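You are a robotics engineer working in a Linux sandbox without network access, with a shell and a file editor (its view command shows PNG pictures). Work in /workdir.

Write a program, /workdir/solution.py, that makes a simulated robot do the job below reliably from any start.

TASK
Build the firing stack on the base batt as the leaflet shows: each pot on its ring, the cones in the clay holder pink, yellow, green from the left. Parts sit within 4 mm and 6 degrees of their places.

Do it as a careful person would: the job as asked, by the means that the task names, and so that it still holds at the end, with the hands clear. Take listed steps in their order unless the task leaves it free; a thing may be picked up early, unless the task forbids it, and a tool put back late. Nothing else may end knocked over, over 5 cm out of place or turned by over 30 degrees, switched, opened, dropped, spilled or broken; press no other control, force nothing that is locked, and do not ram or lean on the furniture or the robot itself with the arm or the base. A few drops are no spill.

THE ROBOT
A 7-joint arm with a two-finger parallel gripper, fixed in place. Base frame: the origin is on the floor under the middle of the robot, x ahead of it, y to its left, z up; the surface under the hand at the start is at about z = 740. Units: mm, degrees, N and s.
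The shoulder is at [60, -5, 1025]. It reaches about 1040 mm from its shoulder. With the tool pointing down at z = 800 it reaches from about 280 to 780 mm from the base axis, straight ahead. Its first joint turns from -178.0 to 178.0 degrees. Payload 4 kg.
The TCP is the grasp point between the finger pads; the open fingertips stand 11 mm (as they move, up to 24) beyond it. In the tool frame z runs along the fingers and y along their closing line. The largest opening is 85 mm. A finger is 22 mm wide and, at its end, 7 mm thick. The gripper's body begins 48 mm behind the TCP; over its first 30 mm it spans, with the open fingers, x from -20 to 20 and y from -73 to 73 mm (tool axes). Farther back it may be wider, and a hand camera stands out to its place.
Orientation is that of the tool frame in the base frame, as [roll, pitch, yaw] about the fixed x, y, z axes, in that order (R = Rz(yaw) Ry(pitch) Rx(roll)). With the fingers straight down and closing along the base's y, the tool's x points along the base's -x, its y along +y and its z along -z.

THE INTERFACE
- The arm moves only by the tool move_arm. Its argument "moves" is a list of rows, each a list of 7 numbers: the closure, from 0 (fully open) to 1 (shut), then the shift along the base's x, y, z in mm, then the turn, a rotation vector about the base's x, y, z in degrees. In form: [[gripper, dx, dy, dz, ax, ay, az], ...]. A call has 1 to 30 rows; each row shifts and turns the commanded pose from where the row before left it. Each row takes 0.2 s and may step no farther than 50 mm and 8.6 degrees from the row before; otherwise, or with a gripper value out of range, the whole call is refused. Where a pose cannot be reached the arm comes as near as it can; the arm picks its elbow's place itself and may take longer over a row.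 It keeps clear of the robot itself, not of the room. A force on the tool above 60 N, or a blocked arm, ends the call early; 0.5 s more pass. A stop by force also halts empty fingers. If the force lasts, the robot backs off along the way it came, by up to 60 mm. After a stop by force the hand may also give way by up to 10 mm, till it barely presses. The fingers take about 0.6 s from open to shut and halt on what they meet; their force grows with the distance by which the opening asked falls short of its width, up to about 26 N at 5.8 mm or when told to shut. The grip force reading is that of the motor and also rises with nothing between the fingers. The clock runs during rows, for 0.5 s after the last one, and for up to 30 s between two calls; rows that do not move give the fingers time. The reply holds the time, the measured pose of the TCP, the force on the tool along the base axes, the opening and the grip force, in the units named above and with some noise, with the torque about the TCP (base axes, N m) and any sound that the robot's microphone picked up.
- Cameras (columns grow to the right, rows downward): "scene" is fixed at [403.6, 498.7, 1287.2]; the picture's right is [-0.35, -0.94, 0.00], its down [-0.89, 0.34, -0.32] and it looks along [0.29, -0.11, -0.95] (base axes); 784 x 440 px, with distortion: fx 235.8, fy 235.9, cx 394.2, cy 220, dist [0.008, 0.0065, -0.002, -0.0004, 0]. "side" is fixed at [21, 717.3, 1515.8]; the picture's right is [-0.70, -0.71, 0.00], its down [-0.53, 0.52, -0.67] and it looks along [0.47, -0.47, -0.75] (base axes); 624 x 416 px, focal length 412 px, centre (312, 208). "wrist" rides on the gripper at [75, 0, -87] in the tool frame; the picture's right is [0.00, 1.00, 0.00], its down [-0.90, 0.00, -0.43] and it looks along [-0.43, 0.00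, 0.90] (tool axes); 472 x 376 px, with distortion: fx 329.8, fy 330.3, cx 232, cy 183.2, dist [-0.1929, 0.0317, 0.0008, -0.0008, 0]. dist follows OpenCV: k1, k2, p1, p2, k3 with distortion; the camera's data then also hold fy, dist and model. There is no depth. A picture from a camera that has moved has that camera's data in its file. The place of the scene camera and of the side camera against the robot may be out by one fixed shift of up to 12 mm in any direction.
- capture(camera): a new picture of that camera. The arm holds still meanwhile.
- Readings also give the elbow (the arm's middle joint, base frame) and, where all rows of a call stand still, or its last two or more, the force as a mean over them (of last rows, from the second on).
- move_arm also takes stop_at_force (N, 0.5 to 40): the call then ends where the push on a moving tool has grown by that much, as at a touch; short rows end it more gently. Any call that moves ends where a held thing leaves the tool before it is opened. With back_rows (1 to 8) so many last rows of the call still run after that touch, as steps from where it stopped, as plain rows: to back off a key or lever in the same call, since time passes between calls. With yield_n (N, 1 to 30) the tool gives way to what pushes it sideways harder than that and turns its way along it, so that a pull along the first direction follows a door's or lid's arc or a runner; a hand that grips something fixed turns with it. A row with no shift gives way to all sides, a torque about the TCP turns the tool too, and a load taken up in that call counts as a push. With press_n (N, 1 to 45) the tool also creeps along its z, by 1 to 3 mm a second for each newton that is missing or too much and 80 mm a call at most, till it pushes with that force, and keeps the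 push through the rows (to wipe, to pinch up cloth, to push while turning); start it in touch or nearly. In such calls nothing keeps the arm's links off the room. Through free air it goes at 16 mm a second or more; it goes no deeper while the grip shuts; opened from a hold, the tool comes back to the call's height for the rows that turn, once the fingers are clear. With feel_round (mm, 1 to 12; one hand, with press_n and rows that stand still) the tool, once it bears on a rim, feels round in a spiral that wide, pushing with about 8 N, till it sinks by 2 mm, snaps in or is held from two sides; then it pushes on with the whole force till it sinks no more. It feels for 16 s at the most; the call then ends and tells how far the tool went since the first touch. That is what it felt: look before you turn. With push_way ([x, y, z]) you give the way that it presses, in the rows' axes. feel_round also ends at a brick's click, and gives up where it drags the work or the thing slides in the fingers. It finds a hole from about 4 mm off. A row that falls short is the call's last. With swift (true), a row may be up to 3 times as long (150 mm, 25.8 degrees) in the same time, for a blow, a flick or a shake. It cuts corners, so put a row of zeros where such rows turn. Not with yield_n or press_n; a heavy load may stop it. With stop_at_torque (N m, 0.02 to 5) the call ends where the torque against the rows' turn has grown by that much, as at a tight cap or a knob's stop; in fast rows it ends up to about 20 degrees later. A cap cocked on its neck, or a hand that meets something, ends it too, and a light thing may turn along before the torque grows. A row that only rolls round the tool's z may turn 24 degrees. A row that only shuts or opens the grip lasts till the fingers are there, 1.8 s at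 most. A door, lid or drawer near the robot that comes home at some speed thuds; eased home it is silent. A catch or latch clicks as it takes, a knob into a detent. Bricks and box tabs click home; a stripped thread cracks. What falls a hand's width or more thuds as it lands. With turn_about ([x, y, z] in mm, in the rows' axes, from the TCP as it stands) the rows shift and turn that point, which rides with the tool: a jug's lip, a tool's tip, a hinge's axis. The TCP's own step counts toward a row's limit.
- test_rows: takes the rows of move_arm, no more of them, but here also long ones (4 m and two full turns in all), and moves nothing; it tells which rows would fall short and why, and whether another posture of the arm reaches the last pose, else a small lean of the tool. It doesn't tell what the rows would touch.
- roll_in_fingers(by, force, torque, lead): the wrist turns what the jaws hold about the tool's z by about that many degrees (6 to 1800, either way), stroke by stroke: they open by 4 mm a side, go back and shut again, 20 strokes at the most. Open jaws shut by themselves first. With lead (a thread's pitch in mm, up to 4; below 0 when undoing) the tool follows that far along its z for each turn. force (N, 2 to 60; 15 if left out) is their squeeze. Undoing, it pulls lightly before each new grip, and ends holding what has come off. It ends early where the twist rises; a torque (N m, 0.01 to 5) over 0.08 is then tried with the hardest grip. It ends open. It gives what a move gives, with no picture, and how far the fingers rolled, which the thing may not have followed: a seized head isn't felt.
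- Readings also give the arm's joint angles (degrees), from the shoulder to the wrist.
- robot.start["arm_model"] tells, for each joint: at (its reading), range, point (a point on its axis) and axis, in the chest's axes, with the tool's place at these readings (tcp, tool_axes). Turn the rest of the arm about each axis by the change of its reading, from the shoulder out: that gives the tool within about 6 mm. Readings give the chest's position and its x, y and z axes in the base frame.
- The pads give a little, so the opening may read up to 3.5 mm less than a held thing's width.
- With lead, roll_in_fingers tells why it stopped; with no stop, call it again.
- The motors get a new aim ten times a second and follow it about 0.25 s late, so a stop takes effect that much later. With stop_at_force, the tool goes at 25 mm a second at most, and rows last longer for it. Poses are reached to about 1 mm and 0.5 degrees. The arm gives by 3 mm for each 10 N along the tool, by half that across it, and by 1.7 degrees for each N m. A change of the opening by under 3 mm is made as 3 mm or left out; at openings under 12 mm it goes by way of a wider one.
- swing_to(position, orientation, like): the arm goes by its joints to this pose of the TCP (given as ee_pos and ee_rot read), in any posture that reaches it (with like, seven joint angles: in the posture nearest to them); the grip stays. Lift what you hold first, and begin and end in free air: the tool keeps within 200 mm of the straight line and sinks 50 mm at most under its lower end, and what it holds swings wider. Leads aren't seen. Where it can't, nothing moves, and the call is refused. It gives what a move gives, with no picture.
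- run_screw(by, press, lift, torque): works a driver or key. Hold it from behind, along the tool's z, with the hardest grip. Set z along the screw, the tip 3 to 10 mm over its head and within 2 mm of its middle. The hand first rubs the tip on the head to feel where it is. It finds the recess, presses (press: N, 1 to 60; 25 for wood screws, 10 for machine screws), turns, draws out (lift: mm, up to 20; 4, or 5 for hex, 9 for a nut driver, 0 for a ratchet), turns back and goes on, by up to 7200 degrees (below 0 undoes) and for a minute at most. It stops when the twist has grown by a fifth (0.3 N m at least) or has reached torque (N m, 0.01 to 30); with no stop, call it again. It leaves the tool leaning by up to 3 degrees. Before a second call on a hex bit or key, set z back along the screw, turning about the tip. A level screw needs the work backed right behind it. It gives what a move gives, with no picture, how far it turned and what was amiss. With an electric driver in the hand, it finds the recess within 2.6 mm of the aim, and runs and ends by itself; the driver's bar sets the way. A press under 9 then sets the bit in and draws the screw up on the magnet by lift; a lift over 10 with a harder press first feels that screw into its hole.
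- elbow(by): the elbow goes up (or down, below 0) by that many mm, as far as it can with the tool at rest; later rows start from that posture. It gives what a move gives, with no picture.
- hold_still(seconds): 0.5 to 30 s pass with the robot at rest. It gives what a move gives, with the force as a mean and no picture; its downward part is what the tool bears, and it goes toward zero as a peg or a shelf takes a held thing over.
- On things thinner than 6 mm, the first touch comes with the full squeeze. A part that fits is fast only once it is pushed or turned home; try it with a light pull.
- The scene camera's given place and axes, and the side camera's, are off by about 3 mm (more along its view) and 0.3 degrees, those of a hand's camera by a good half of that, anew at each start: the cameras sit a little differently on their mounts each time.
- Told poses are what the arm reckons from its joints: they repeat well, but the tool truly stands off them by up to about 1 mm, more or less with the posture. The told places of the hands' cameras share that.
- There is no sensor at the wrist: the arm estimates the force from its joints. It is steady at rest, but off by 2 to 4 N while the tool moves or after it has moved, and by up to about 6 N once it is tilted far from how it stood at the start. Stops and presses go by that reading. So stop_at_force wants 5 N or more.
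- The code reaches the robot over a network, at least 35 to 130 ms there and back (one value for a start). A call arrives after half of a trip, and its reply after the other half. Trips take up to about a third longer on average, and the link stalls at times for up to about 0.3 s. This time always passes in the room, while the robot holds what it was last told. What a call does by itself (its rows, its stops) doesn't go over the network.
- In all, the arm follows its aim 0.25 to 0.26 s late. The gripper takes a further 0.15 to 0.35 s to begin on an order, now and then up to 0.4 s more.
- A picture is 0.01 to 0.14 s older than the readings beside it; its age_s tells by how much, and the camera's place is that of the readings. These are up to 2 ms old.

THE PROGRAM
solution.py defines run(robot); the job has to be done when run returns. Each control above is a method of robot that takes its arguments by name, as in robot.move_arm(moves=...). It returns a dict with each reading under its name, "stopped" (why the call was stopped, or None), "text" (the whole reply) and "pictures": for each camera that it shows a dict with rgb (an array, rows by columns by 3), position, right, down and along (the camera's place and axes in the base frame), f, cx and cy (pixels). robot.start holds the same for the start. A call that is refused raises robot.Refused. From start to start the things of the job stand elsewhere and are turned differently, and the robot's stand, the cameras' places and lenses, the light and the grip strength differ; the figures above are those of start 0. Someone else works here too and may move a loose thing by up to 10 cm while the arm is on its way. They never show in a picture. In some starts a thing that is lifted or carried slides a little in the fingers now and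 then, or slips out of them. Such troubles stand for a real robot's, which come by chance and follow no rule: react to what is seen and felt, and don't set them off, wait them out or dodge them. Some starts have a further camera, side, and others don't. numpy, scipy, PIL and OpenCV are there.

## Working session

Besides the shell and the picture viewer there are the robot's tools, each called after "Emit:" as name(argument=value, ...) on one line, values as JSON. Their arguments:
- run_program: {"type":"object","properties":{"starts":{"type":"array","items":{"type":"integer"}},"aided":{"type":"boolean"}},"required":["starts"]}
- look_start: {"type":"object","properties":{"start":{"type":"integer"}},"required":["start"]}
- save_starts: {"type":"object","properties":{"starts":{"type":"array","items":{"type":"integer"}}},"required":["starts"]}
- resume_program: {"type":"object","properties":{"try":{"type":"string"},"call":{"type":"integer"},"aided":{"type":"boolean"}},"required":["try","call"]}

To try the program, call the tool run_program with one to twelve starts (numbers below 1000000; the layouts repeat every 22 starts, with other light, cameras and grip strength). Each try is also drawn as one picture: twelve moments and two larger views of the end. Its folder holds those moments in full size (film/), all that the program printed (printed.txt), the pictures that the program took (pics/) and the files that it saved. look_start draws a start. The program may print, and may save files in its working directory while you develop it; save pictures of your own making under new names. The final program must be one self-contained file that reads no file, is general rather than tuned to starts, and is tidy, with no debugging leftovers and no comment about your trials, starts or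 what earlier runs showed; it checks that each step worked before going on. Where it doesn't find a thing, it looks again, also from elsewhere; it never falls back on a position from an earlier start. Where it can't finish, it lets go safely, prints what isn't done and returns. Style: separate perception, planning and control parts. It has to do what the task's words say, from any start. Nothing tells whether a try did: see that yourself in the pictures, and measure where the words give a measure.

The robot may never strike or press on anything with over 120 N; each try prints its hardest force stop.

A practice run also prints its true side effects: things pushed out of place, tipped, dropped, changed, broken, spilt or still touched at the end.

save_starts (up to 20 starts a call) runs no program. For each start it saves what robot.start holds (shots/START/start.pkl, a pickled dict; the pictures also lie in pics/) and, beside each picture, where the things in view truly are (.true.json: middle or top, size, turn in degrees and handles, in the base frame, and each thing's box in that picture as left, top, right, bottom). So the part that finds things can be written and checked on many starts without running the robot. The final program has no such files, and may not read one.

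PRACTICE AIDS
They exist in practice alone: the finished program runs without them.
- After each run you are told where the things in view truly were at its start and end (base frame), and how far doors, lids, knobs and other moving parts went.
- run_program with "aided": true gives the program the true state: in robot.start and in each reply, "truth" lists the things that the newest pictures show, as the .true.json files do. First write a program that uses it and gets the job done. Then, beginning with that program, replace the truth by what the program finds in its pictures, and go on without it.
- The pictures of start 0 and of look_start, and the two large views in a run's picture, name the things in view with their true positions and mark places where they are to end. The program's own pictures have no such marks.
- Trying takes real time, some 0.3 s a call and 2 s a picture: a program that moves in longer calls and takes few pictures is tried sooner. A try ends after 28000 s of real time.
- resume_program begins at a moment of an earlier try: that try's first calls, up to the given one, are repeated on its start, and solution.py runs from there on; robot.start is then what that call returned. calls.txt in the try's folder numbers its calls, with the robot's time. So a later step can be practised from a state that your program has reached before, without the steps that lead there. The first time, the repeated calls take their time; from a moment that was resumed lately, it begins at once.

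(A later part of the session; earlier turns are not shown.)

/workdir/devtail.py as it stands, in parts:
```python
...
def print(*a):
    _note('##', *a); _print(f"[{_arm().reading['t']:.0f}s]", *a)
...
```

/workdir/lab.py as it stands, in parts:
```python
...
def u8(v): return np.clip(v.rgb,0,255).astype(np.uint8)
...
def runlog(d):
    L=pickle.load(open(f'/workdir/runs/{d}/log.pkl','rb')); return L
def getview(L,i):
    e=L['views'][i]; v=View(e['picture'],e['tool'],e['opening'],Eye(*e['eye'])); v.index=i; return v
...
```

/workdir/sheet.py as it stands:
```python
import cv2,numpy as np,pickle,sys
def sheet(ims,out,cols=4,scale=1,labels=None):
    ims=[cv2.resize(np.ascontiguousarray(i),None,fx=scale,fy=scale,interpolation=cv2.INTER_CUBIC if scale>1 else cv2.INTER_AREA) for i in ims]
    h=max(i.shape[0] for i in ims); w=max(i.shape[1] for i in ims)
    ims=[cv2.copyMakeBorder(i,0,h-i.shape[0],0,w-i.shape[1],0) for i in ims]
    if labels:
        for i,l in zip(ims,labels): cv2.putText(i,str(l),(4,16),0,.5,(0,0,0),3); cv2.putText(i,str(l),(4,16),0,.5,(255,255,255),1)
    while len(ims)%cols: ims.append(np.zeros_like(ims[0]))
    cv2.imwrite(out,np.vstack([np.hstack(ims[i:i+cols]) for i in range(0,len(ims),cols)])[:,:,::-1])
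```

Emit:
run_program(starts=[3300,3301,3302,3303,3304,3306,3307,3308], aided=true)

```text
start 3300: the program ran to its end; ended at 838 s after 474 calls; force stops 0; side effects: none; picture: runs/033_start3300/film.png
truly, at the start (base frame, mm): base batt middle [454.0, 137.0, 752.0], turned -179.0 degrees; tall kiln prop middle [385.0, 250.0, 787.0], turned 96.0 degrees; tall kiln prop middle [399.0, 419.0, 787.0], turned 133.0 degrees; tall kiln prop middle [331.0, 327.0, 787.0], turned 175.0 degrees; short kiln prop middle [683.0, 128.0, 773.0], turned -43.0 degrees; short kiln prop middle [369.0, -25.0, 773.0], turned -177.0 degrees; short kiln prop middle [297.0, -84.0, 773.0], turned -41.0 degrees; slotted shelf middle [534.0, 516.0, 762.0], turned -86.0 degrees; slotted shelf middle [565.0, -55.0, 762.0], turned -90.0 degrees; cone holder middle [598.0, 121.0, 747.0], turned -87.0 degrees; firing cone middle [654.0, 77.0, 769.0], turned -97.0 degrees; firing cone middle [565.0, 361.0, 769.0], turned -67.0 degrees; firing cone middle [706.0, 244.0, 769.0], turned 117.0 degrees; salt jar middle [451.0, 286.0, 761.0], turned -160.0 degrees; salt jar lid middle [326.0, 456.0, 753.0], turned -148.0 degrees; bud vase middle [406.0, -101.0, 773.0], turned 12.0 degrees
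truly, at the end (base frame, mm): base batt middle [455.0, 137.0, 752.0], turned -179.0 degrees; tall kiln prop middle [371.0, 192.0, 803.0], turned 96.0 degrees; tall kiln prop middle [536.0, 194.0, 803.0], turned 104.0 degrees; tall kiln prop middle [455.0, 79.0, 803.0], turned 130.0 degrees; short kiln prop middle [537.0, 195.0, 875.0], turned -32.0 degrees; short kiln prop middle [454.0, 78.0, 875.0], turned -157.0 degrees; short kiln prop middle [371.0, 192.0, 875.0], turned -25.0 degrees; slotted shelf middle [455.0, 136.0, 896.0], turned -179.0 degrees; slotted shelf middle [455.0, 137.0, 838.0], turned -179.0 degrees; cone holder middle [454.0, 187.0, 763.0], turned -178.0 degrees; firing cone middle [486.0, 192.0, 790.0], turned -59.0 degrees; firing cone middle [456.0, 191.0, 790.0], turned -58.0 degrees; firing cone middle [424.0, 187.0, 790.0], turned -178.0 degrees; salt jar middle [521.0, 114.0, 777.0], turned 170.0 degrees; salt jar lid middle [520.0, 114.0, 804.0], turned 168.0 degrees; bud vase middle [388.0, 110.0, 789.0], turned 42.0 degrees
[197s] Setback: the vase was dropped.
[298s] Setback: the tall prop was dropped.
[332s] Setback: the shelf was dropped.
[497s] Setback: the short prop was dropped.
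[655s] Setback: the short prop was dropped.
[838s] The stack is built.

start 3301: the program ran to its end; ended at 391 s after 228 calls; force stops 0; side effects: none; picture: runs/033_start3301/film.png
truly, at the start (base frame, mm): base batt middle [229.0, -507.0, 752.0], turned 170.0 degrees; tall kiln prop middle [442.0, -457.0, 787.0], turned 65.0 degrees; tall kiln prop middle [229.0, -354.0, 787.0], turned 24.0 degrees; tall kiln prop middle [279.0, -368.0, 787.0], turned 81.0 degrees; short kiln prop middle [406.0, -353.0, 773.0], turned -2.0 degrees; short kiln prop middle [-49.0, -387.0, 773.0], turned 56.0 degrees; short kiln prop middle [174.0, -360.0, 773.0], turned -17.0 degrees; slotted shelf middle [505.0, -615.0, 762.0], turned 180.0 degrees; slotted shelf middle [-5.0, -639.0, 762.0], turned 175.0 degrees; cone holder middle [177.0, -648.0, 747.0], turned 178.0 degrees; firing cone middle [283.0, -668.0, 769.0], turned 172.0 degrees; firing cone middle [379.0, -421.0, 769.0], turned -81.0 degrees; firing cone middle [323.0, -673.0, 769.0], turned 172.0 degrees; salt jar middle [472.0, -384.0, 761.0], turned 140.0 degrees; salt jar lid middle [598.0, -443.0, 753.0], turned 141.0 degrees; bud vase middle [-52.0, -490.0, 773.0], turned -161.0 degrees
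truly, at the end (base frame, mm): base batt middle [229.0, -507.0, 752.0], turned 170.0 degrees; tall kiln prop middle [442.0, -457.0, 787.0], turned 65.0 degrees; tall kiln prop middle [229.0, -354.0, 787.0], turned 24.0 degrees; tall kiln prop middle [279.0, -368.0, 787.0], turned 81.0 degrees; short kiln prop middle [406.0, -353.0, 773.0], turned -2.0 degrees; short kiln prop middle [-49.0, -387.0, 773.0], turned 56.0 degrees; short kiln prop middle [174.0, -360.0, 773.0], turned -17.0 degrees; slotted shelf middle [505.0, -615.0, 762.0], turned 180.0 degrees; slotted shelf middle [-5.0, -639.0, 762.0], turned 175.0 degrees; cone holder middle [238.0, -459.0, 763.0], turned 170.0 degrees; firing cone middle [267.0, -464.0, 790.0], turned 170.0 degrees; firing cone middle [308.0, -426.0, 747.0], turned -79.0 degrees; firing cone middle [323.0, -673.0, 769.0], turned 172.0 degrees; salt jar middle [472.0, -384.0, 761.0], turned 140.0 degrees; salt jar lid middle [598.0, -443.0, 753.0], turned 141.0 degrees; bud vase middle [-52.0, -490.0, 773.0], turned -161.0 degrees
[124s] Setback: the yellow cone was dropped.
[179s] Setback: no grasp suits the yellow cone.
[258s] Setback: no grasp suits the yellow cone.
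[336s] Setback: no grasp suits the yellow cone.
[391s] Not done: yellow cone, green cone, jar, vase, lid, left tall prop, right tall prop, back tall prop, lower shelf, dish, cup, bowl, left short prop, right short prop, back short prop, top shelf.

start 3302: the program ran to its end; ended at 678 s after 429 calls; force stops 0; side effects: none; picture: runs/033_start3302/film.png
truly, at the start (base frame, mm): base batt middle [555.0, -309.0, 752.0], turned -142.0 degrees; tall kiln prop middle [417.0, -272.0, 787.0], turned -147.0 degrees; tall kiln prop middle [662.0, -204.0, 787.0], turned -44.0 degrees; tall kiln prop middle [753.0, -13.0, 787.0], turned 98.0 degrees; short kiln prop middle [410.0, -416.0, 773.0], turned -77.0 degrees; short kiln prop middle [270.0, -442.0, 773.0], turned -31.0 degrees; short kiln prop middle [491.0, -192.0, 773.0], turned -121.0 degrees; slotted shelf middle [856.0, -134.0, 762.0], turned -139.0 degrees; slotted shelf middle [467.0, -561.0, 762.0], turned -140.0 degrees; cone holder middle [647.0, -496.0, 747.0], turned -40.0 degrees; firing cone middle [755.0, -428.0, 769.0], turned 25.0 degrees; firing cone middle [725.0, -259.0, 769.0], turned 147.0 degrees; firing cone middle [803.0, -363.0, 769.0], turned -121.0 degrees; salt jar middle [624.0, -113.0, 761.0], turned -132.0 degrees; salt jar lid middle [685.0, -58.0, 753.0], turned 65.0 degrees; bud vase middle [285.0, -610.0, 773.0], turned -134.0 degrees
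truly, at the end (base frame, mm): base batt middle [555.0, -309.0, 752.0], turned -142.0 degrees; tall kiln prop middle [591.0, -354.0, 803.0], turned -140.0 degrees; tall kiln prop middle [454.0, -315.0, 803.0], turned -52.0 degrees; tall kiln prop middle [586.0, -213.0, 803.0], turned 76.0 degrees; short kiln prop middle [591.0, -355.0, 875.0], turned -54.0 degrees; short kiln prop middle [586.0, -213.0, 875.0], turned 7.0 degrees; short kiln prop middle [454.0, -315.0, 875.0], turned -143.0 degrees; slotted shelf middle [556.0, -309.0, 896.0], turned -142.0 degrees; slotted shelf middle [556.0, -309.0, 838.0], turned -142.0 degrees; cone holder middle [525.0, -270.0, 763.0], turned -142.0 degrees; firing cone middle [545.0, -248.0, 790.0], turned 98.0 degrees; firing cone middle [525.0, -270.0, 790.0], turned -141.0 degrees; firing cone middle [501.0, -284.0, 790.0], turned -22.0 degrees; salt jar middle [622.0, -288.0, 777.0], turned -154.0 degrees; salt jar lid middle [622.0, -288.0, 804.0], turned 43.0 degrees; bud vase middle [518.0, -369.0, 789.0], turned -96.0 degrees
[280s] Setback: the tall prop was dropped.
[395s] Setback: the dish was dropped.
[430s] Setback: the cup was dropped.
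[482s] Setback: the bowl was dropped.
[572s] Setback: the short prop was dropped.
[677s] The stack is built.

start 3303: the program ran to its end; ended at 1541 s after 912 calls; force stops 0; side effects: none; picture: runs/033_start3303/film.png
truly, at the start (base frame, mm): base batt middle [468.0, -159.0, 752.0], turned -130.0 degrees; tall kiln prop middle [386.0, -30.0, 787.0], turned -138.0 degrees; tall kiln prop middle [667.0, 42.0, 787.0], turned 10.0 degrees; tall kiln prop middle [855.0, -4.0, 787.0], turned 115.0 degrees; short kiln prop middle [533.0, -394.0, 773.0], turned -4.0 degrees; short kiln prop middle [342.0, -281.0, 773.0], turned 108.0 degrees; short kiln prop middle [206.0, -363.0, 773.0], turned -57.0 degrees; slotted shelf middle [721.0, -77.0, 762.0], turned -135.0 degrees; slotted shelf middle [360.0, -455.0, 762.0], turned -117.0 degrees; cone holder middle [500.0, -325.0, 747.0], turned -131.0 degrees; firing cone middle [624.0, -329.0, 769.0], turned 2.0 degrees; firing cone middle [627.0, -209.0, 769.0], turned -137.0 degrees; firing cone middle [667.0, -263.0, 769.0], turned -72.0 degrees; salt jar middle [654.0, 145.0, 761.0], turned 119.0 degrees; salt jar lid middle [543.0, 93.0, 753.0], turned 150.0 degrees; bud vase middle [71.0, -448.0, 773.0], turned 112.0 degrees
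truly, at the end (base frame, mm): base batt middle [469.0, -159.0, 752.0], turned -130.0 degrees; tall kiln prop middle [513.0, -196.0, 803.0], turned -163.0 degrees; tall kiln prop middle [372.0, -186.0, 803.0], turned -28.0 degrees; tall kiln prop middle [478.0, -59.0, 803.0], turned 132.0 degrees; short kiln prop middle [372.0, -186.0, 875.0], turned 1.0 degrees; short kiln prop middle [513.0, -196.0, 875.0], turned 128.0 degrees; short kiln prop middle [478.0, -60.0, 875.0], turned 8.0 degrees; slotted shelf middle [469.0, -160.0, 896.0], turned -130.0 degrees; slotted shelf middle [469.0, -159.0, 838.0], turned -130.0 degrees; cone holder middle [432.0, -128.0, 763.0], turned -130.0 degrees; firing cone middle [450.0, -105.0, 790.0], turned -129.0 degrees; firing cone middle [431.0, -128.0, 790.0], turned -130.0 degrees; firing cone middle [412.0, -150.0, 790.0], turned -129.0 degrees; salt jar middle [529.0, -124.0, 777.0], turned 94.0 degrees; salt jar lid middle [530.0, -124.0, 804.0], turned 116.0 degrees; bud vase middle [444.0, -225.0, 789.0], turned 177.0 degrees
[103s] Setback: the pink cone was dropped.
[348s] Setback: the tall prop was dropped.
[420s] Setback: the tall prop was dropped.
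[524s] Setback: the shelf was dropped.
[735s] Inspection: the back tall prop is not seen clearly.
[735s] Inspection: the right tall prop is not seen clearly.
[735s] Inspection: the lid is not seen clearly.
[735s] Inspection: the vase is not seen clearly.
[735s] Inspection: the jar is not seen clearly.
[735s] Inspection: the green cone is not seen clearly.
[735s] Inspection: the yellow cone is not seen clearly.
[735s] Inspection: the pink cone is not seen clearly.
[735s] Inspection: the holder is not seen clearly.
[1337s] Setback: the cup was dropped.
[1541s] The stack is built.

start 3304: the program ran to its end; ended at 2313 s after 1207 calls; force stops 0; side effects: none; picture: runs/033_start3304/film.png
truly, at the start (base frame, mm): base batt middle [459.0, 276.0, 752.0], turned -45.0 degrees; tall kiln prop middle [526.0, 109.0, 787.0], turned 139.0 degrees; tall kiln prop middle [121.0, 528.0, 787.0], turned -86.0 degrees; tall kiln prop middle [221.0, 312.0, 787.0], turned -62.0 degrees; short kiln prop middle [576.0, -17.0, 773.0], turned 14.0 degrees; short kiln prop middle [526.0, 40.0, 773.0], turned 96.0 degrees; short kiln prop middle [693.0, -82.0, 773.0], turned 111.0 degrees; slotted shelf middle [350.0, 496.0, 762.0], turned -46.0 degrees; slotted shelf middle [732.0, 148.0, 762.0], turned -46.0 degrees; cone holder middle [656.0, 300.0, 747.0], turned -98.0 degrees; firing cone middle [616.0, 378.0, 769.0], turned -171.0 degrees; firing cone middle [524.0, 504.0, 769.0], turned -70.0 degrees; firing cone middle [524.0, 386.0, 769.0], turned -43.0 degrees; salt jar middle [184.0, 390.0, 761.0], turned -119.0 degrees; salt jar lid middle [100.0, 457.0, 753.0], turned -51.0 degrees; bud vase middle [827.0, -41.0, 773.0], turned -95.0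 degrees
truly, at the end (base frame, mm): base batt middle [459.0, 276.0, 752.0], turned -45.0 degrees; tall kiln prop middle [360.0, 295.0, 803.0], turned 47.0 degrees; tall kiln prop middle [477.0, 177.0, 803.0], turned -146.0 degrees; tall kiln prop middle [499.0, 317.0, 803.0], turned -90.0 degrees; short kiln prop middle [359.0, 295.0, 875.0], turned 59.0 degrees; short kiln prop middle [477.0, 176.0, 875.0], turned 111.0 degrees; short kiln prop middle [500.0, 317.0, 875.0], turned 153.0 degrees; slotted shelf middle [458.0, 276.0, 896.0], turned -45.0 degrees; slotted shelf middle [459.0, 276.0, 838.0], turned -45.0 degrees; cone holder middle [427.0, 242.0, 763.0], turned -48.0 degrees; firing cone middle [406.0, 260.0, 790.0], turned -168.0 degrees; firing cone middle [427.0, 242.0, 790.0], turned -48.0 degrees; firing cone middle [447.0, 220.0, 790.0], turned -50.0 degrees; salt jar middle [431.0, 339.0, 777.0], turned -148.0 degrees; salt jar lid middle [430.0, 339.0, 804.0], turned -86.0 degrees; bud vase middle [522.0, 247.0, 789.0], turned -65.0 degrees
[217s] Setback: the lid was dropped.
[297s] Setback: the tall prop was dropped.
[497s] Setback: the shelf was dropped.
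[651s] Setback: the bowl was dropped.
[842s] Setback: the shelf was dropped.
[850s] Inspection: the back short prop is not seen clearly.
[850s] Inspection: the right short prop is not seen clearly.
[850s] Inspection: the left short prop is not seen clearly.
[850s] Inspection: the bowl is not seen clearly.
[850s] Inspection: the cup is not seen clearly.
[850s] Inspection: the dish is not seen clearly.
[1199s] Setback: the short prop cannot be taken off the stack.
[1219s] Inspection: the right short prop is not seen clearly.
[1219s] Inspection: the left short prop is not seen clearly.
[1550s] Setback: the short prop cannot be taken off the stack.
[1571s] Inspection: the right short prop is not seen clearly.
[1571s] Inspection: the left short prop is not seen clearly.
[1931s] Setback: the dish was not found.
[1939s] Inspection: the back short prop is not seen clearly.
[1939s] Inspection: the right short prop is not seen clearly.
[1939s] Inspection: the left short prop is not seen clearly.
[2301s] Setback: the dish was not found.
[2313s] Inspection: the back short prop is not seen clearly.
[2313s] Inspection: the right short prop is not seen clearly.
[2313s] Inspection: the left short prop is not seen clearly.
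[2313s] Not done: dish, cup, bowl, left short prop, right short prop, back short prop, top shelf.

start 3306: the program ran to its end; ended at 981 s after 600 calls; force stops 0; side effects: none; picture: runs/033_start3306/film.png
truly, at the start (base frame, mm): base batt middle [520.0, -210.0, 752.0], turned -141.0 degrees; tall kiln prop middle [487.0, -55.0, 787.0], turned 41.0 degrees; tall kiln prop middle [676.0, 35.0, 787.0], turned -109.0 degrees; tall kiln prop middle [681.0, 113.0, 787.0], turned -78.0 degrees; short kiln prop middle [378.0, -179.0, 773.0], turned 180.0 degrees; short kiln prop middle [347.0, -261.0, 773.0], turned 60.0 degrees; short kiln prop middle [207.0, -304.0, 773.0], turned 158.0 degrees; slotted shelf middle [787.0, -73.0, 762.0], turned -148.0 degrees; slotted shelf middle [323.0, -471.0, 762.0], turned -137.0 degrees; cone holder middle [502.0, -414.0, 747.0], turned -131.0 degrees; firing cone middle [584.0, -383.0, 769.0], turned -71.0 degrees; firing cone middle [724.0, -319.0, 769.0], turned 50.0 degrees; firing cone middle [639.0, -400.0, 769.0], turned -170.0 degrees; salt jar middle [616.0, 63.0, 761.0], turned -135.0 degrees; salt jar lid middle [597.0, -53.0, 753.0], turned -135.0 degrees; bud vase middle [397.0, -315.0, 773.0], turned -135.0 degrees
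truly, at the end (base frame, mm): base batt middle [520.0, -210.0, 752.0], turned -141.0 degrees; tall kiln prop middle [556.0, -255.0, 803.0], turned 20.0 degrees; tall kiln prop middle [420.0, -217.0, 803.0], turned -145.0 degrees; tall kiln prop middle [548.0, -114.0, 803.0], turned 32.0 degrees; short kiln prop middle [420.0, -217.0, 875.0], turned 174.0 degrees; short kiln prop middle [549.0, -114.0, 875.0], turned 83.0 degrees; short kiln prop middle [556.0, -255.0, 875.0], turned -156.0 degrees; slotted shelf middle [521.0, -211.0, 896.0], turned -141.0 degrees; slotted shelf middle [520.0, -210.0, 838.0], turned -141.0 degrees; cone holder middle [490.0, -171.0, 763.0], turned -141.0 degrees; firing cone middle [513.0, -147.0, 790.0], turned -21.0 degrees; firing cone middle [490.0, -166.0, 790.0], turned -21.0 degrees; firing cone middle [467.0, -190.0, 790.0], turned -141.0 degrees; salt jar middle [587.0, -187.0, 777.0], turned -156.0 degrees; salt jar lid middle [588.0, -187.0, 804.0], turned -143.0 degrees; bud vase middle [484.0, -270.0, 789.0], turned -126.0 degrees
[121s] Setback: the yellow cone was dropped.
[173s] Setback: no grasp suits the yellow cone.
[300s] Setback: the green cone was dropped.
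[469s] Setback: the lid was dropped.
[558s] Setback: the tall prop was dropped.
[881s] Setback: the short prop was dropped.
[980s] The stack is built.

start 3307: the program ran to its end; ended at 826 s after 509 calls; force stops 0; side effects: none; picture: runs/033_start3307/film.png
truly, at the start (base frame, mm): base batt middle [487.0, -182.0, 752.0], turned -131.0 degrees; tall kiln prop middle [599.0, -66.0, 787.0], turned 49.0 degrees; tall kiln prop middle [510.0, 88.0, 787.0], turned -119.0 degrees; tall kiln prop middle [650.0, 242.0, 787.0], turned 37.0 degrees; short kiln prop middle [319.0, -241.0, 773.0], turned 23.0 degrees; short kiln prop middle [86.0, -387.0, 773.0], turned 10.0 degrees; short kiln prop middle [209.0, -304.0, 773.0], turned 15.0 degrees; slotted shelf middle [798.0, -26.0, 762.0], turned -122.0 degrees; slotted shelf middle [396.0, -435.0, 762.0], turned -143.0 degrees; cone holder middle [545.0, -348.0, 747.0], turned 149.0 degrees; firing cone middle [639.0, -212.0, 769.0], turned -140.0 degrees; firing cone middle [608.0, -306.0, 769.0], turned 156.0 degrees; firing cone middle [688.0, -276.0, 769.0], turned -77.0 degrees; salt jar middle [771.0, 186.0, 761.0], turned -127.0 degrees; salt jar lid middle [697.0, 77.0, 753.0], turned 127.0 degrees; bud vase middle [265.0, -369.0, 773.0], turned -107.0 degrees
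truly, at the end (base frame, mm): base batt middle [487.0, -182.0, 752.0], turned -131.0 degrees; tall kiln prop middle [499.0, -82.0, 803.0], turned 144.0 degrees; tall kiln prop middle [531.0, -220.0, 803.0], turned -129.0 degrees; tall kiln prop middle [390.0, -207.0, 803.0], turned -19.0 degrees; short kiln prop middle [531.0, -221.0, 875.0], turned 42.0 degrees; short kiln prop middle [500.0, -82.0, 875.0], turned 89.0 degrees; short kiln prop middle [390.0, -208.0, 875.0], turned 47.0 degrees; slotted shelf middle [489.0, -183.0, 896.0], turned -131.0 degrees; slotted shelf middle [489.0, -183.0, 838.0], turned -131.0 degrees; cone holder middle [451.0, -151.0, 763.0], turned -132.0 degrees; firing cone middle [471.0, -128.0, 790.0], turned -131.0 degrees; firing cone middle [445.0, -150.0, 790.0], turned 108.0 degrees; firing cone middle [429.0, -169.0, 790.0], turned -12.0 degrees; salt jar middle [550.0, -149.0, 777.0], turned -166.0 degrees; salt jar lid middle [550.0, -151.0, 804.0], turned 102.0 degrees; bud vase middle [461.0, -247.0, 789.0], turned -72.0 degrees
[207s] Setback: the vase was dropped.
[263s] Setback: the lid was dropped.
[271s] Inspection: the jar is not seen clearly.
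[302s] Setback: the tall prop was dropped.
[438s] Setback: the tall prop was dropped.
[696s] Setback: the short prop was dropped.
[826s] The stack is built.

start 3308: the program ran to its end; ended at 1456 s after 648 calls; force stops 0; side effects: none; picture: runs/033_start3308/film.png
truly, at the start (base frame, mm): base batt middle [479.0, -242.0, 752.0], turned -138.0 degrees; tall kiln prop middle [814.0, 105.0, 787.0], turned -153.0 degrees; tall kiln prop middle [426.0, -86.0, 787.0], turned -92.0 degrees; tall kiln prop middle [554.0, 13.0, 787.0], turned 51.0 degrees; short kiln prop middle [391.0, -138.0, 773.0], turned 83.0 degrees; short kiln prop middle [368.0, -329.0, 773.0], turned 134.0 degrees; short kiln prop middle [332.0, -191.0, 773.0], turned -47.0 degrees; slotted shelf middle [774.0, -87.0, 762.0], turned -134.0 degrees; slotted shelf middle [413.0, -511.0, 762.0], turned -124.0 degrees; cone holder middle [583.0, -411.0, 747.0], turned 64.0 degrees; firing cone middle [525.0, -357.0, 769.0], turned -26.0 degrees; firing cone middle [715.0, -218.0, 769.0], turned -112.0 degrees; firing cone middle [801.0, -219.0, 769.0], turned -43.0 degrees; salt jar middle [685.0, 66.0, 761.0], turned -174.0 degrees; salt jar lid middle [489.0, -33.0, 753.0], turned 30.0 degrees; bud vase middle [197.0, -430.0, 773.0], turned 84.0 degrees
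truly, at the end (base frame, mm): base batt middle [479.0, -242.0, 752.0], turned -138.0 degrees; tall kiln prop middle [503.0, -145.0, 803.0], turned -171.0 degrees; tall kiln prop middle [518.0, -286.0, 803.0], turned -110.0 degrees; tall kiln prop middle [379.0, -254.0, 803.0], turned 18.0 degrees; short kiln prop middle [391.0, -138.0, 773.0], turned 83.0 degrees; short kiln prop middle [368.0, -329.0, 773.0], turned 134.0 degrees; short kiln prop middle [332.0, -191.0, 773.0], turned -47.0 degrees; slotted shelf middle [774.0, -87.0, 762.0], turned -134.0 degrees; slotted shelf middle [479.0, -242.0, 838.0], turned -138.0 degrees; cone holder middle [446.0, -206.0, 763.0], turned -138.0 degrees; firing cone middle [467.0, -181.0, 790.0], turned -18.0 degrees; firing cone middle [446.0, -206.0, 790.0], turned -138.0 degrees; firing cone middle [424.0, -226.0, 790.0], turned -139.0 degrees; salt jar middle [544.0, -217.0, 777.0], turned 153.0 degrees; salt jar lid middle [544.0, -217.0, 804.0], turned 12.0 degrees; bud vase middle [446.0, -304.0, 789.0], turned 112.0 degrees
[153s] Setback: the green cone was dropped.
[196s] Setback: the hand met something on its way to the green cone.
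[273s] Setback: the green cone slipped out of the fingers.
[557s] Setback: the dish was dropped.
[639s] Setback: the bowl has moved.
[703s] Setback: the bowl was dropped.
[1070s] Setback: the bowl was not found.
[1437s] Setback: the bowl was not found.
[1456s] Not done: bowl, left short prop, right short prop, back short prop, top shelf.
```

```bash
cd /workdir; grep -v "  track sight\|  stack ok\|track locate" runs/033_start3304/notes.txt | sed -n '/DROP top/,+34p' | cut -c1-130 | grep -v "track inspect\|stopover\|Inspection\|verify"; echo; grep "##\|DROP\|find_again\|put_aside\|make_room\|build" runs/033_start3303/notes.txt | sed -n '/DROP lower/,+12p' | cut -c1-130;  echo; grep -v "  track sight\|  stack ok\|track locate\|track insp" runs/033_start3301/notes.txt | sed -n '/DROP/,+14p' | cut -c1-130; echo; grep -v "  track sight\|  stack ok\|track locate\|track insp" runs/033_start3308/notes.txt | sed -n '/DROP bowl/,+14p' | cut -c1-130
```

```text
 836.6 v200 DROP top shelf row 14/15 z 957 to go 0
 841.6 v200 ## Setback: the shelf was dropped.
 850.3 v202 inspect open 7 lower shelf (0.1 0.3 0.9)(-0.2 -0.0 -0.4) 
 857.9 v204 examine shelf s0.81 (457.8 275.9 896.4) tilt 0 
 857.9 v204 find_again True shelf (457.8 275.9 892.4) tilt 0 
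 864.7 v206 examine short prop s0.51 (497.3 315.7 875.6) tilt 0 
 876.2 v209 search short prop [('(226 316 740)', 0), ('(411 130 740)', 0), ('(372 105 753)', 90)] [7s cpu]
 890.1 v211 examine short prop s0.00 (238.1 327.8 772.9) tilt 0 [6s cpu]
 904.0 v213 examine short prop s0.00 (399.4 127.1 772.9) tilt 0 
 915.7 v215 examine short prop s0.00 (352.3 108.2 753.4) tilt 90 [11s cpu]
 915.7 v215 find_again True short prop (497.3 315.7 842.6) tilt 0 [35s cpu]
 933.9 v217 examine short prop s0.67 (477.1 176.3 875.8) tilt 0 
 933.9 v217 find_again True short prop (477.2 176.3 842.8) tilt 0 
 940.4 v219 examine short prop s0.68 (358.8 294.4 875.7) tilt 0 
 940.4 v219 find_again True short prop (358.8 294.4 842.7) tilt 0 
 946.4 v221 examine bowl s0.00 (429.4 340.5 865.7) tilt 0 
 955.3 v224 search bowl [('(574 590 753)', 55), ('(547 562 765)', 85)] 

 518.7 v134 DROP lower shelf row 10/14 z 908 to go 17
 523.7 v134 ## Setback: the shelf was dropped.
 622.7 v157 find_again False batt (467.6 -159.7 739.9) tilt 0 [51s cpu]
 734.9 v180 find_again False batt (467.6 -159.7 739.9) tilt 0 [50s cpu]
 734.9 v180 ## Inspection: the back tall prop is not seen clearly.
 734.9 v180 ## Inspection: the right tall prop is not seen clearly.
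 734.9 v180 ## Inspection: the lid is not seen clearly.
 734.9 v180 ## Inspection: the vase is not seen clearly.
 734.9 v180 ## Inspection: the jar is not seen clearly.
 734.9 v180 ## Inspection: the green cone is not seen clearly.
 734.9 v180 ## Inspection: the yellow cone is not seen clearly.
 734.9 v180 ## Inspection: the pink cone is not seen clearly.
 734.9 v180 ## Inspection: the holder is not seen clearly.

 119.5 v32  DROP yellow cone row 4/12 z 896 to go 91
 124.5 v32  ## Setback: the yellow cone was dropped.
 132.3 v34  inspect open 16 pink cone (0.1 -0.3 0.8)(-0.1 -0.1 0.3) holder (-0.5 0.3 0.7)(0.0 0.1 -0.1) 
 132.3 v34  verify yellow cone s0.00  
 140.8 v37  search yellow cone [('(337 -420 746)', 94), ('(282 -444 761)', 94), ('(291 -438 740)', 0)] [8s cpu]
 155.0 v39  examine yellow cone s0.79 (308.3 -426.3 744.2) tilt 94 
 155.0 v39  verify yellow cone s0.79 (336.6 -420.6 746.3) tilt 94 yaw -79 
 155.0 v39  find_again True yellow cone (336.6 -420.6 746.3) tilt 94 [9s cpu]
 155.0 v39  stopover yellow cone None 
 155.0 v39  stopover yellow cone None 
 155.0 v39  stopover pink cone (np.float64(0.1), '(579 -357 740)') 
 160.4 v40    track approach pink cone ok s0.55 d (-0.9 -0.1 0.0) (0.0 0.0 -0.1)
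 164.3 v41    track take pink cone ok s0.51 d (-0.4 0.3 0.0) (0.0 0.0 -0.2)
 165.8 v42    track take pink cone ok s0.78 d (-0.4 -0.2 -0.0) (-0.1 0.1 -0.2)
 167.5 v42  take pink cone w 16.0 cost 0.1 lean 0 polar (-66 505 837 206) q (-79 41 -21 91 18 51 12) STOPOVER 

 697.3 v170 DROP bowl row 3/17 z 944 to go 331
 702.8 v170 ## Setback: the bowl was dropped.
 711.3 v172 inspect open 5 cup (-0.2 -0.3 0.5)(-0.3 -0.1 -0.0) dish (0.4 0.3 1.1)(0.1 -0.2 0.0) 
 711.3 v172 verify bowl s0.00  
 721.0 v175 search bowl [('(214 -450 765)', 85), ('(191 -450 740)', 0), ('(162 -447 753)', 55)] [17s cpu]
 744.1 v177 examine bowl s0.24 (185.5 -447.9 766.2) tilt 85 [12s cpu]
 761.2 v179 examine bowl s0.31 (187.6 -448.9 758.0) tilt 0 [7s cpu]
 773.6 v181 examine bowl s0.23 (181.1 -449.6 763.4) tilt 55 [14s cpu]
 773.6 v181 verify bowl s0.31 (187.6 -448.9 740.0) tilt 0 yaw -0 [33s cpu]
 822.7 v193 search bowl [('(194 -471 765)', 85), ('(210 -434 765)', 85), ('(188 -451 740)', 0)] [27s cpu]
 857.9 v195 examine bowl s0.24 (182.2 -444.2 751.9) tilt 49 [12s cpu]
 875.1 v197 examine bowl s0.22 (191.1 -444.4 756.9) tilt 130 [12s cpu]
 892.4 v199 examine bowl s0.29 (187.7 -449.1 757.9) tilt 0 [7s cpu]
 892.4 v199 verify bowl s0.29 (187.7 -449.1 739.9) tilt 0 yaw -0 [31s cpu]
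 892.4 v199 find_again False bowl (319.7 -391.7 908.7) tilt 0 [108s cpu]
```

```bash
cd /workdir && python3 - <<'E'
from lab import *
ims=[]
for d,key,offs in (('033_start3304','DROP top',(1,3)),('033_start3301','DROP',(6,)),('033_start3308','DROP bowl',(3,4,5))):
    L=runlog(d); n=[l for l in L['notes'] if key in l][0]; i=int(n.split()[1][1:]); print(n)
    ims+=[u8(getview(L,i+o)) for o in offs]
cv2.imwrite('v/a.png',np.vstack([np.hstack(ims[:3]),np.hstack(ims[3:])])[...,::-1])
E
```

```text
 836.6 v200 DROP top shelf row 14/15 z 957 to go 0
 119.5 v32  DROP yellow cone row 4/12 z 896 to go 91
 697.3 v170 DROP bowl row 3/17 z 944 to go 331
```

View /workdir/v/a.png

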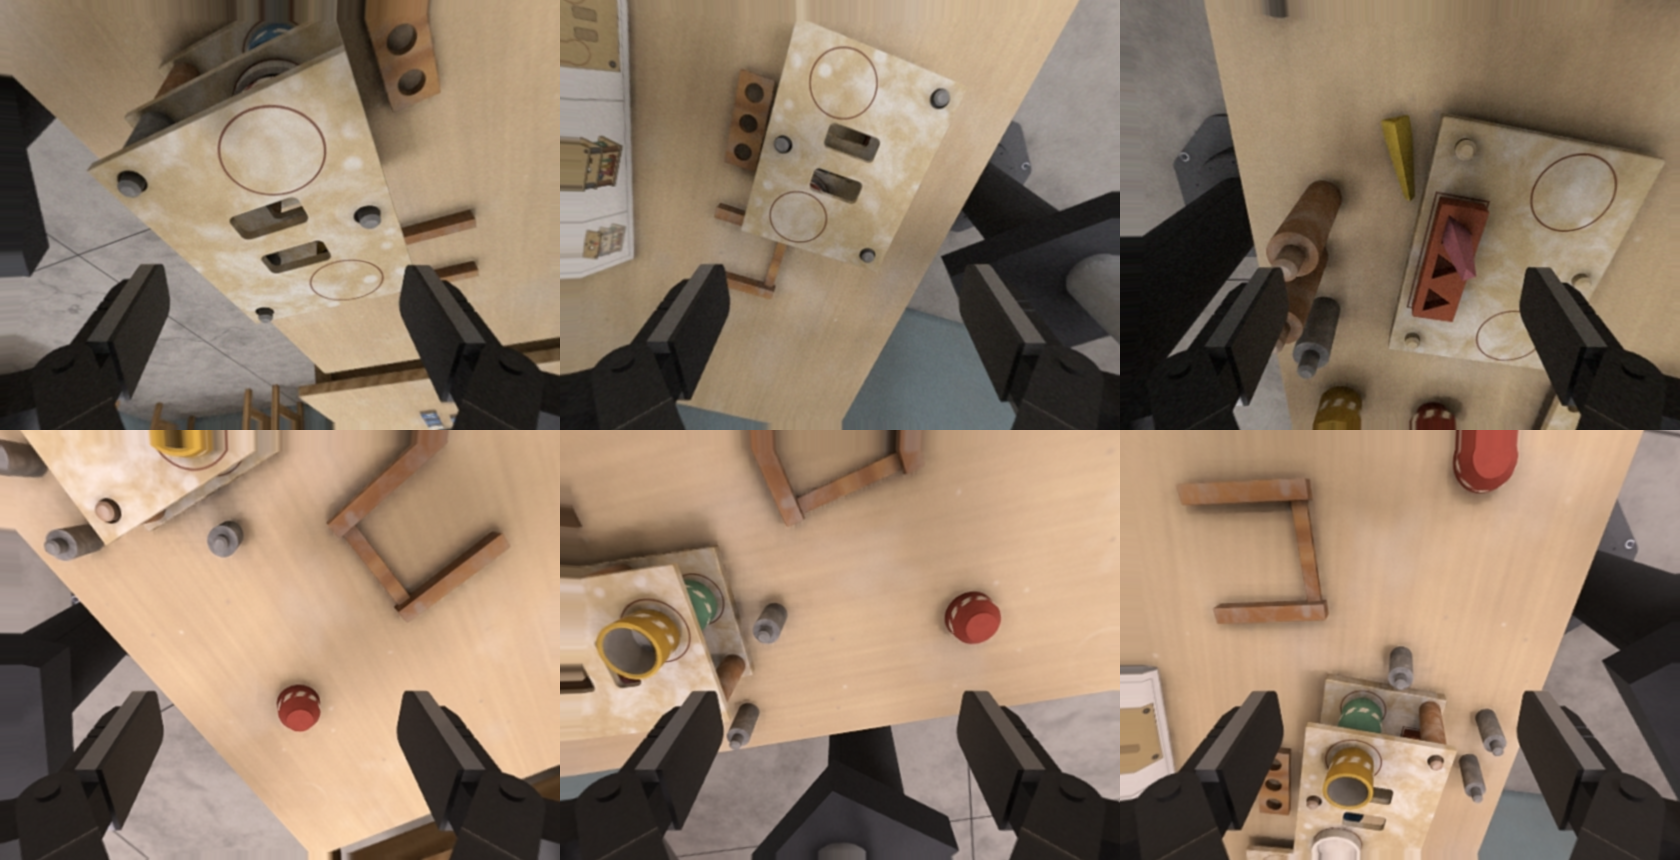

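```bash
cd /workdir && grep "##\|DROP\|find_again\|put_aside\|make_room\|build\|stopover" runs/033_start3304/notes.txt | sed -n '/DROP top/,+32p' | grep -v Inspec | cut -c1-110;  grep "##\|DROP\|find_again\|put_aside\|make_room\|build\|STOPOVER\|STOP " runs/033_start3308/notes.txt | sed -n '/DROP green/,+10p' | cut -c1-140
```

```text
 836.6 v200 DROP top shelf row 14/15 z 957 to go 0
 841.6 v200 ## Setback: the shelf was dropped.
 857.9 v204 find_again True shelf (457.8 275.9 892.4) tilt 0 
 915.7 v215 find_again True short prop (497.3 315.7 842.6) tilt 0 [35s cpu]
 933.9 v217 find_again True short prop (477.2 176.3 842.8) tilt 0 
 940.4 v219 find_again True short prop (358.8 294.4 842.7) tilt 0 
1020.6 v240 find_again False bowl (429.9 340.1 848.5) tilt 0 [34s cpu]
1083.4 v257 find_again False cup (522.6 245.9 842.9) tilt 0 [12s cpu]
1199.4 v284 find_again False dish (429.9 340.6 843.6) tilt 0 [32s cpu]
1199.4 v284 stopover short prop None [7s cpu]
1199.4 v284 put_aside False short prop [7s cpu]
1199.4 v284 make_room short prop 
1199.4 v284 ## Setback: the short prop cannot be taken off the stack.
1276.3 v297 find_again True short prop (497.3 315.6 842.1) tilt 0 [36s cpu]
1294.0 v299 find_again True short prop (477.0 176.1 842.4) tilt 0 
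1300.4 v301 find_again True short prop (358.9 294.4 842.3) tilt 0 
1352.6 v318 find_again False bowl (429.9 340.1 848.5) tilt 0 [19s cpu]
1465.3 v341 find_again False cup (522.6 245.9 842.9) tilt 0 [43s cpu]
1549.5 v362 find_again False dish (429.9 340.6 843.6) tilt 0 [15s cpu]
1549.5 v362 stopover short prop None [8s cpu]
1549.5 v362 put_aside False short prop [8s cpu]
1549.5 v362 make_room short prop 
1549.5 v362 ## Setback: the short prop cannot be taken off the stack.
 147.5 v39  DROP green cone row 5/21 z 904 to go 305
 152.6 v39  ## Setback: the green cone was dropped.
 181.9 v46  find_again True green cone (780.2 -236.5 746.3) tilt 94 [6s cpu]
 193.4 v47    move STOP stopped in row 13: the force on the tool changed left (-0.9 -0.6 -1.7) F (0.8 0.8 1.4) w 79.9 
 196.0 v47  ## Setback: the hand met something on its way to the green cone.
 226.0 v54  find_again True green cone (780.0 -236.4 746.5) tilt 94 [7s cpu]
 237.1 v57  take green cone w 58.3 cost 11.2 lean 90 polar (-20 780 795 217) q (-32 76 -32 25 15 69 40) STOPOVER 
 246.0 v58    move STOP stopped in row 12: the force on the tool changed left (-0.1 0.5 -13.2) F (1.2 -1.8 2.0) w 58.3 
 270.6 v62    move STOP stopped in row 5: the held thing left the tool;  left (-0.6 -0.4 0.0) F (1.0 -0.4 1.2) w 0.0 
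 273.1 v62  ## Setback: the green cone slipped out of the fingers.
 303.7 v69  find_again True green cone (538.5 -199.3 762.3) tilt 94 [7s cpu]
```

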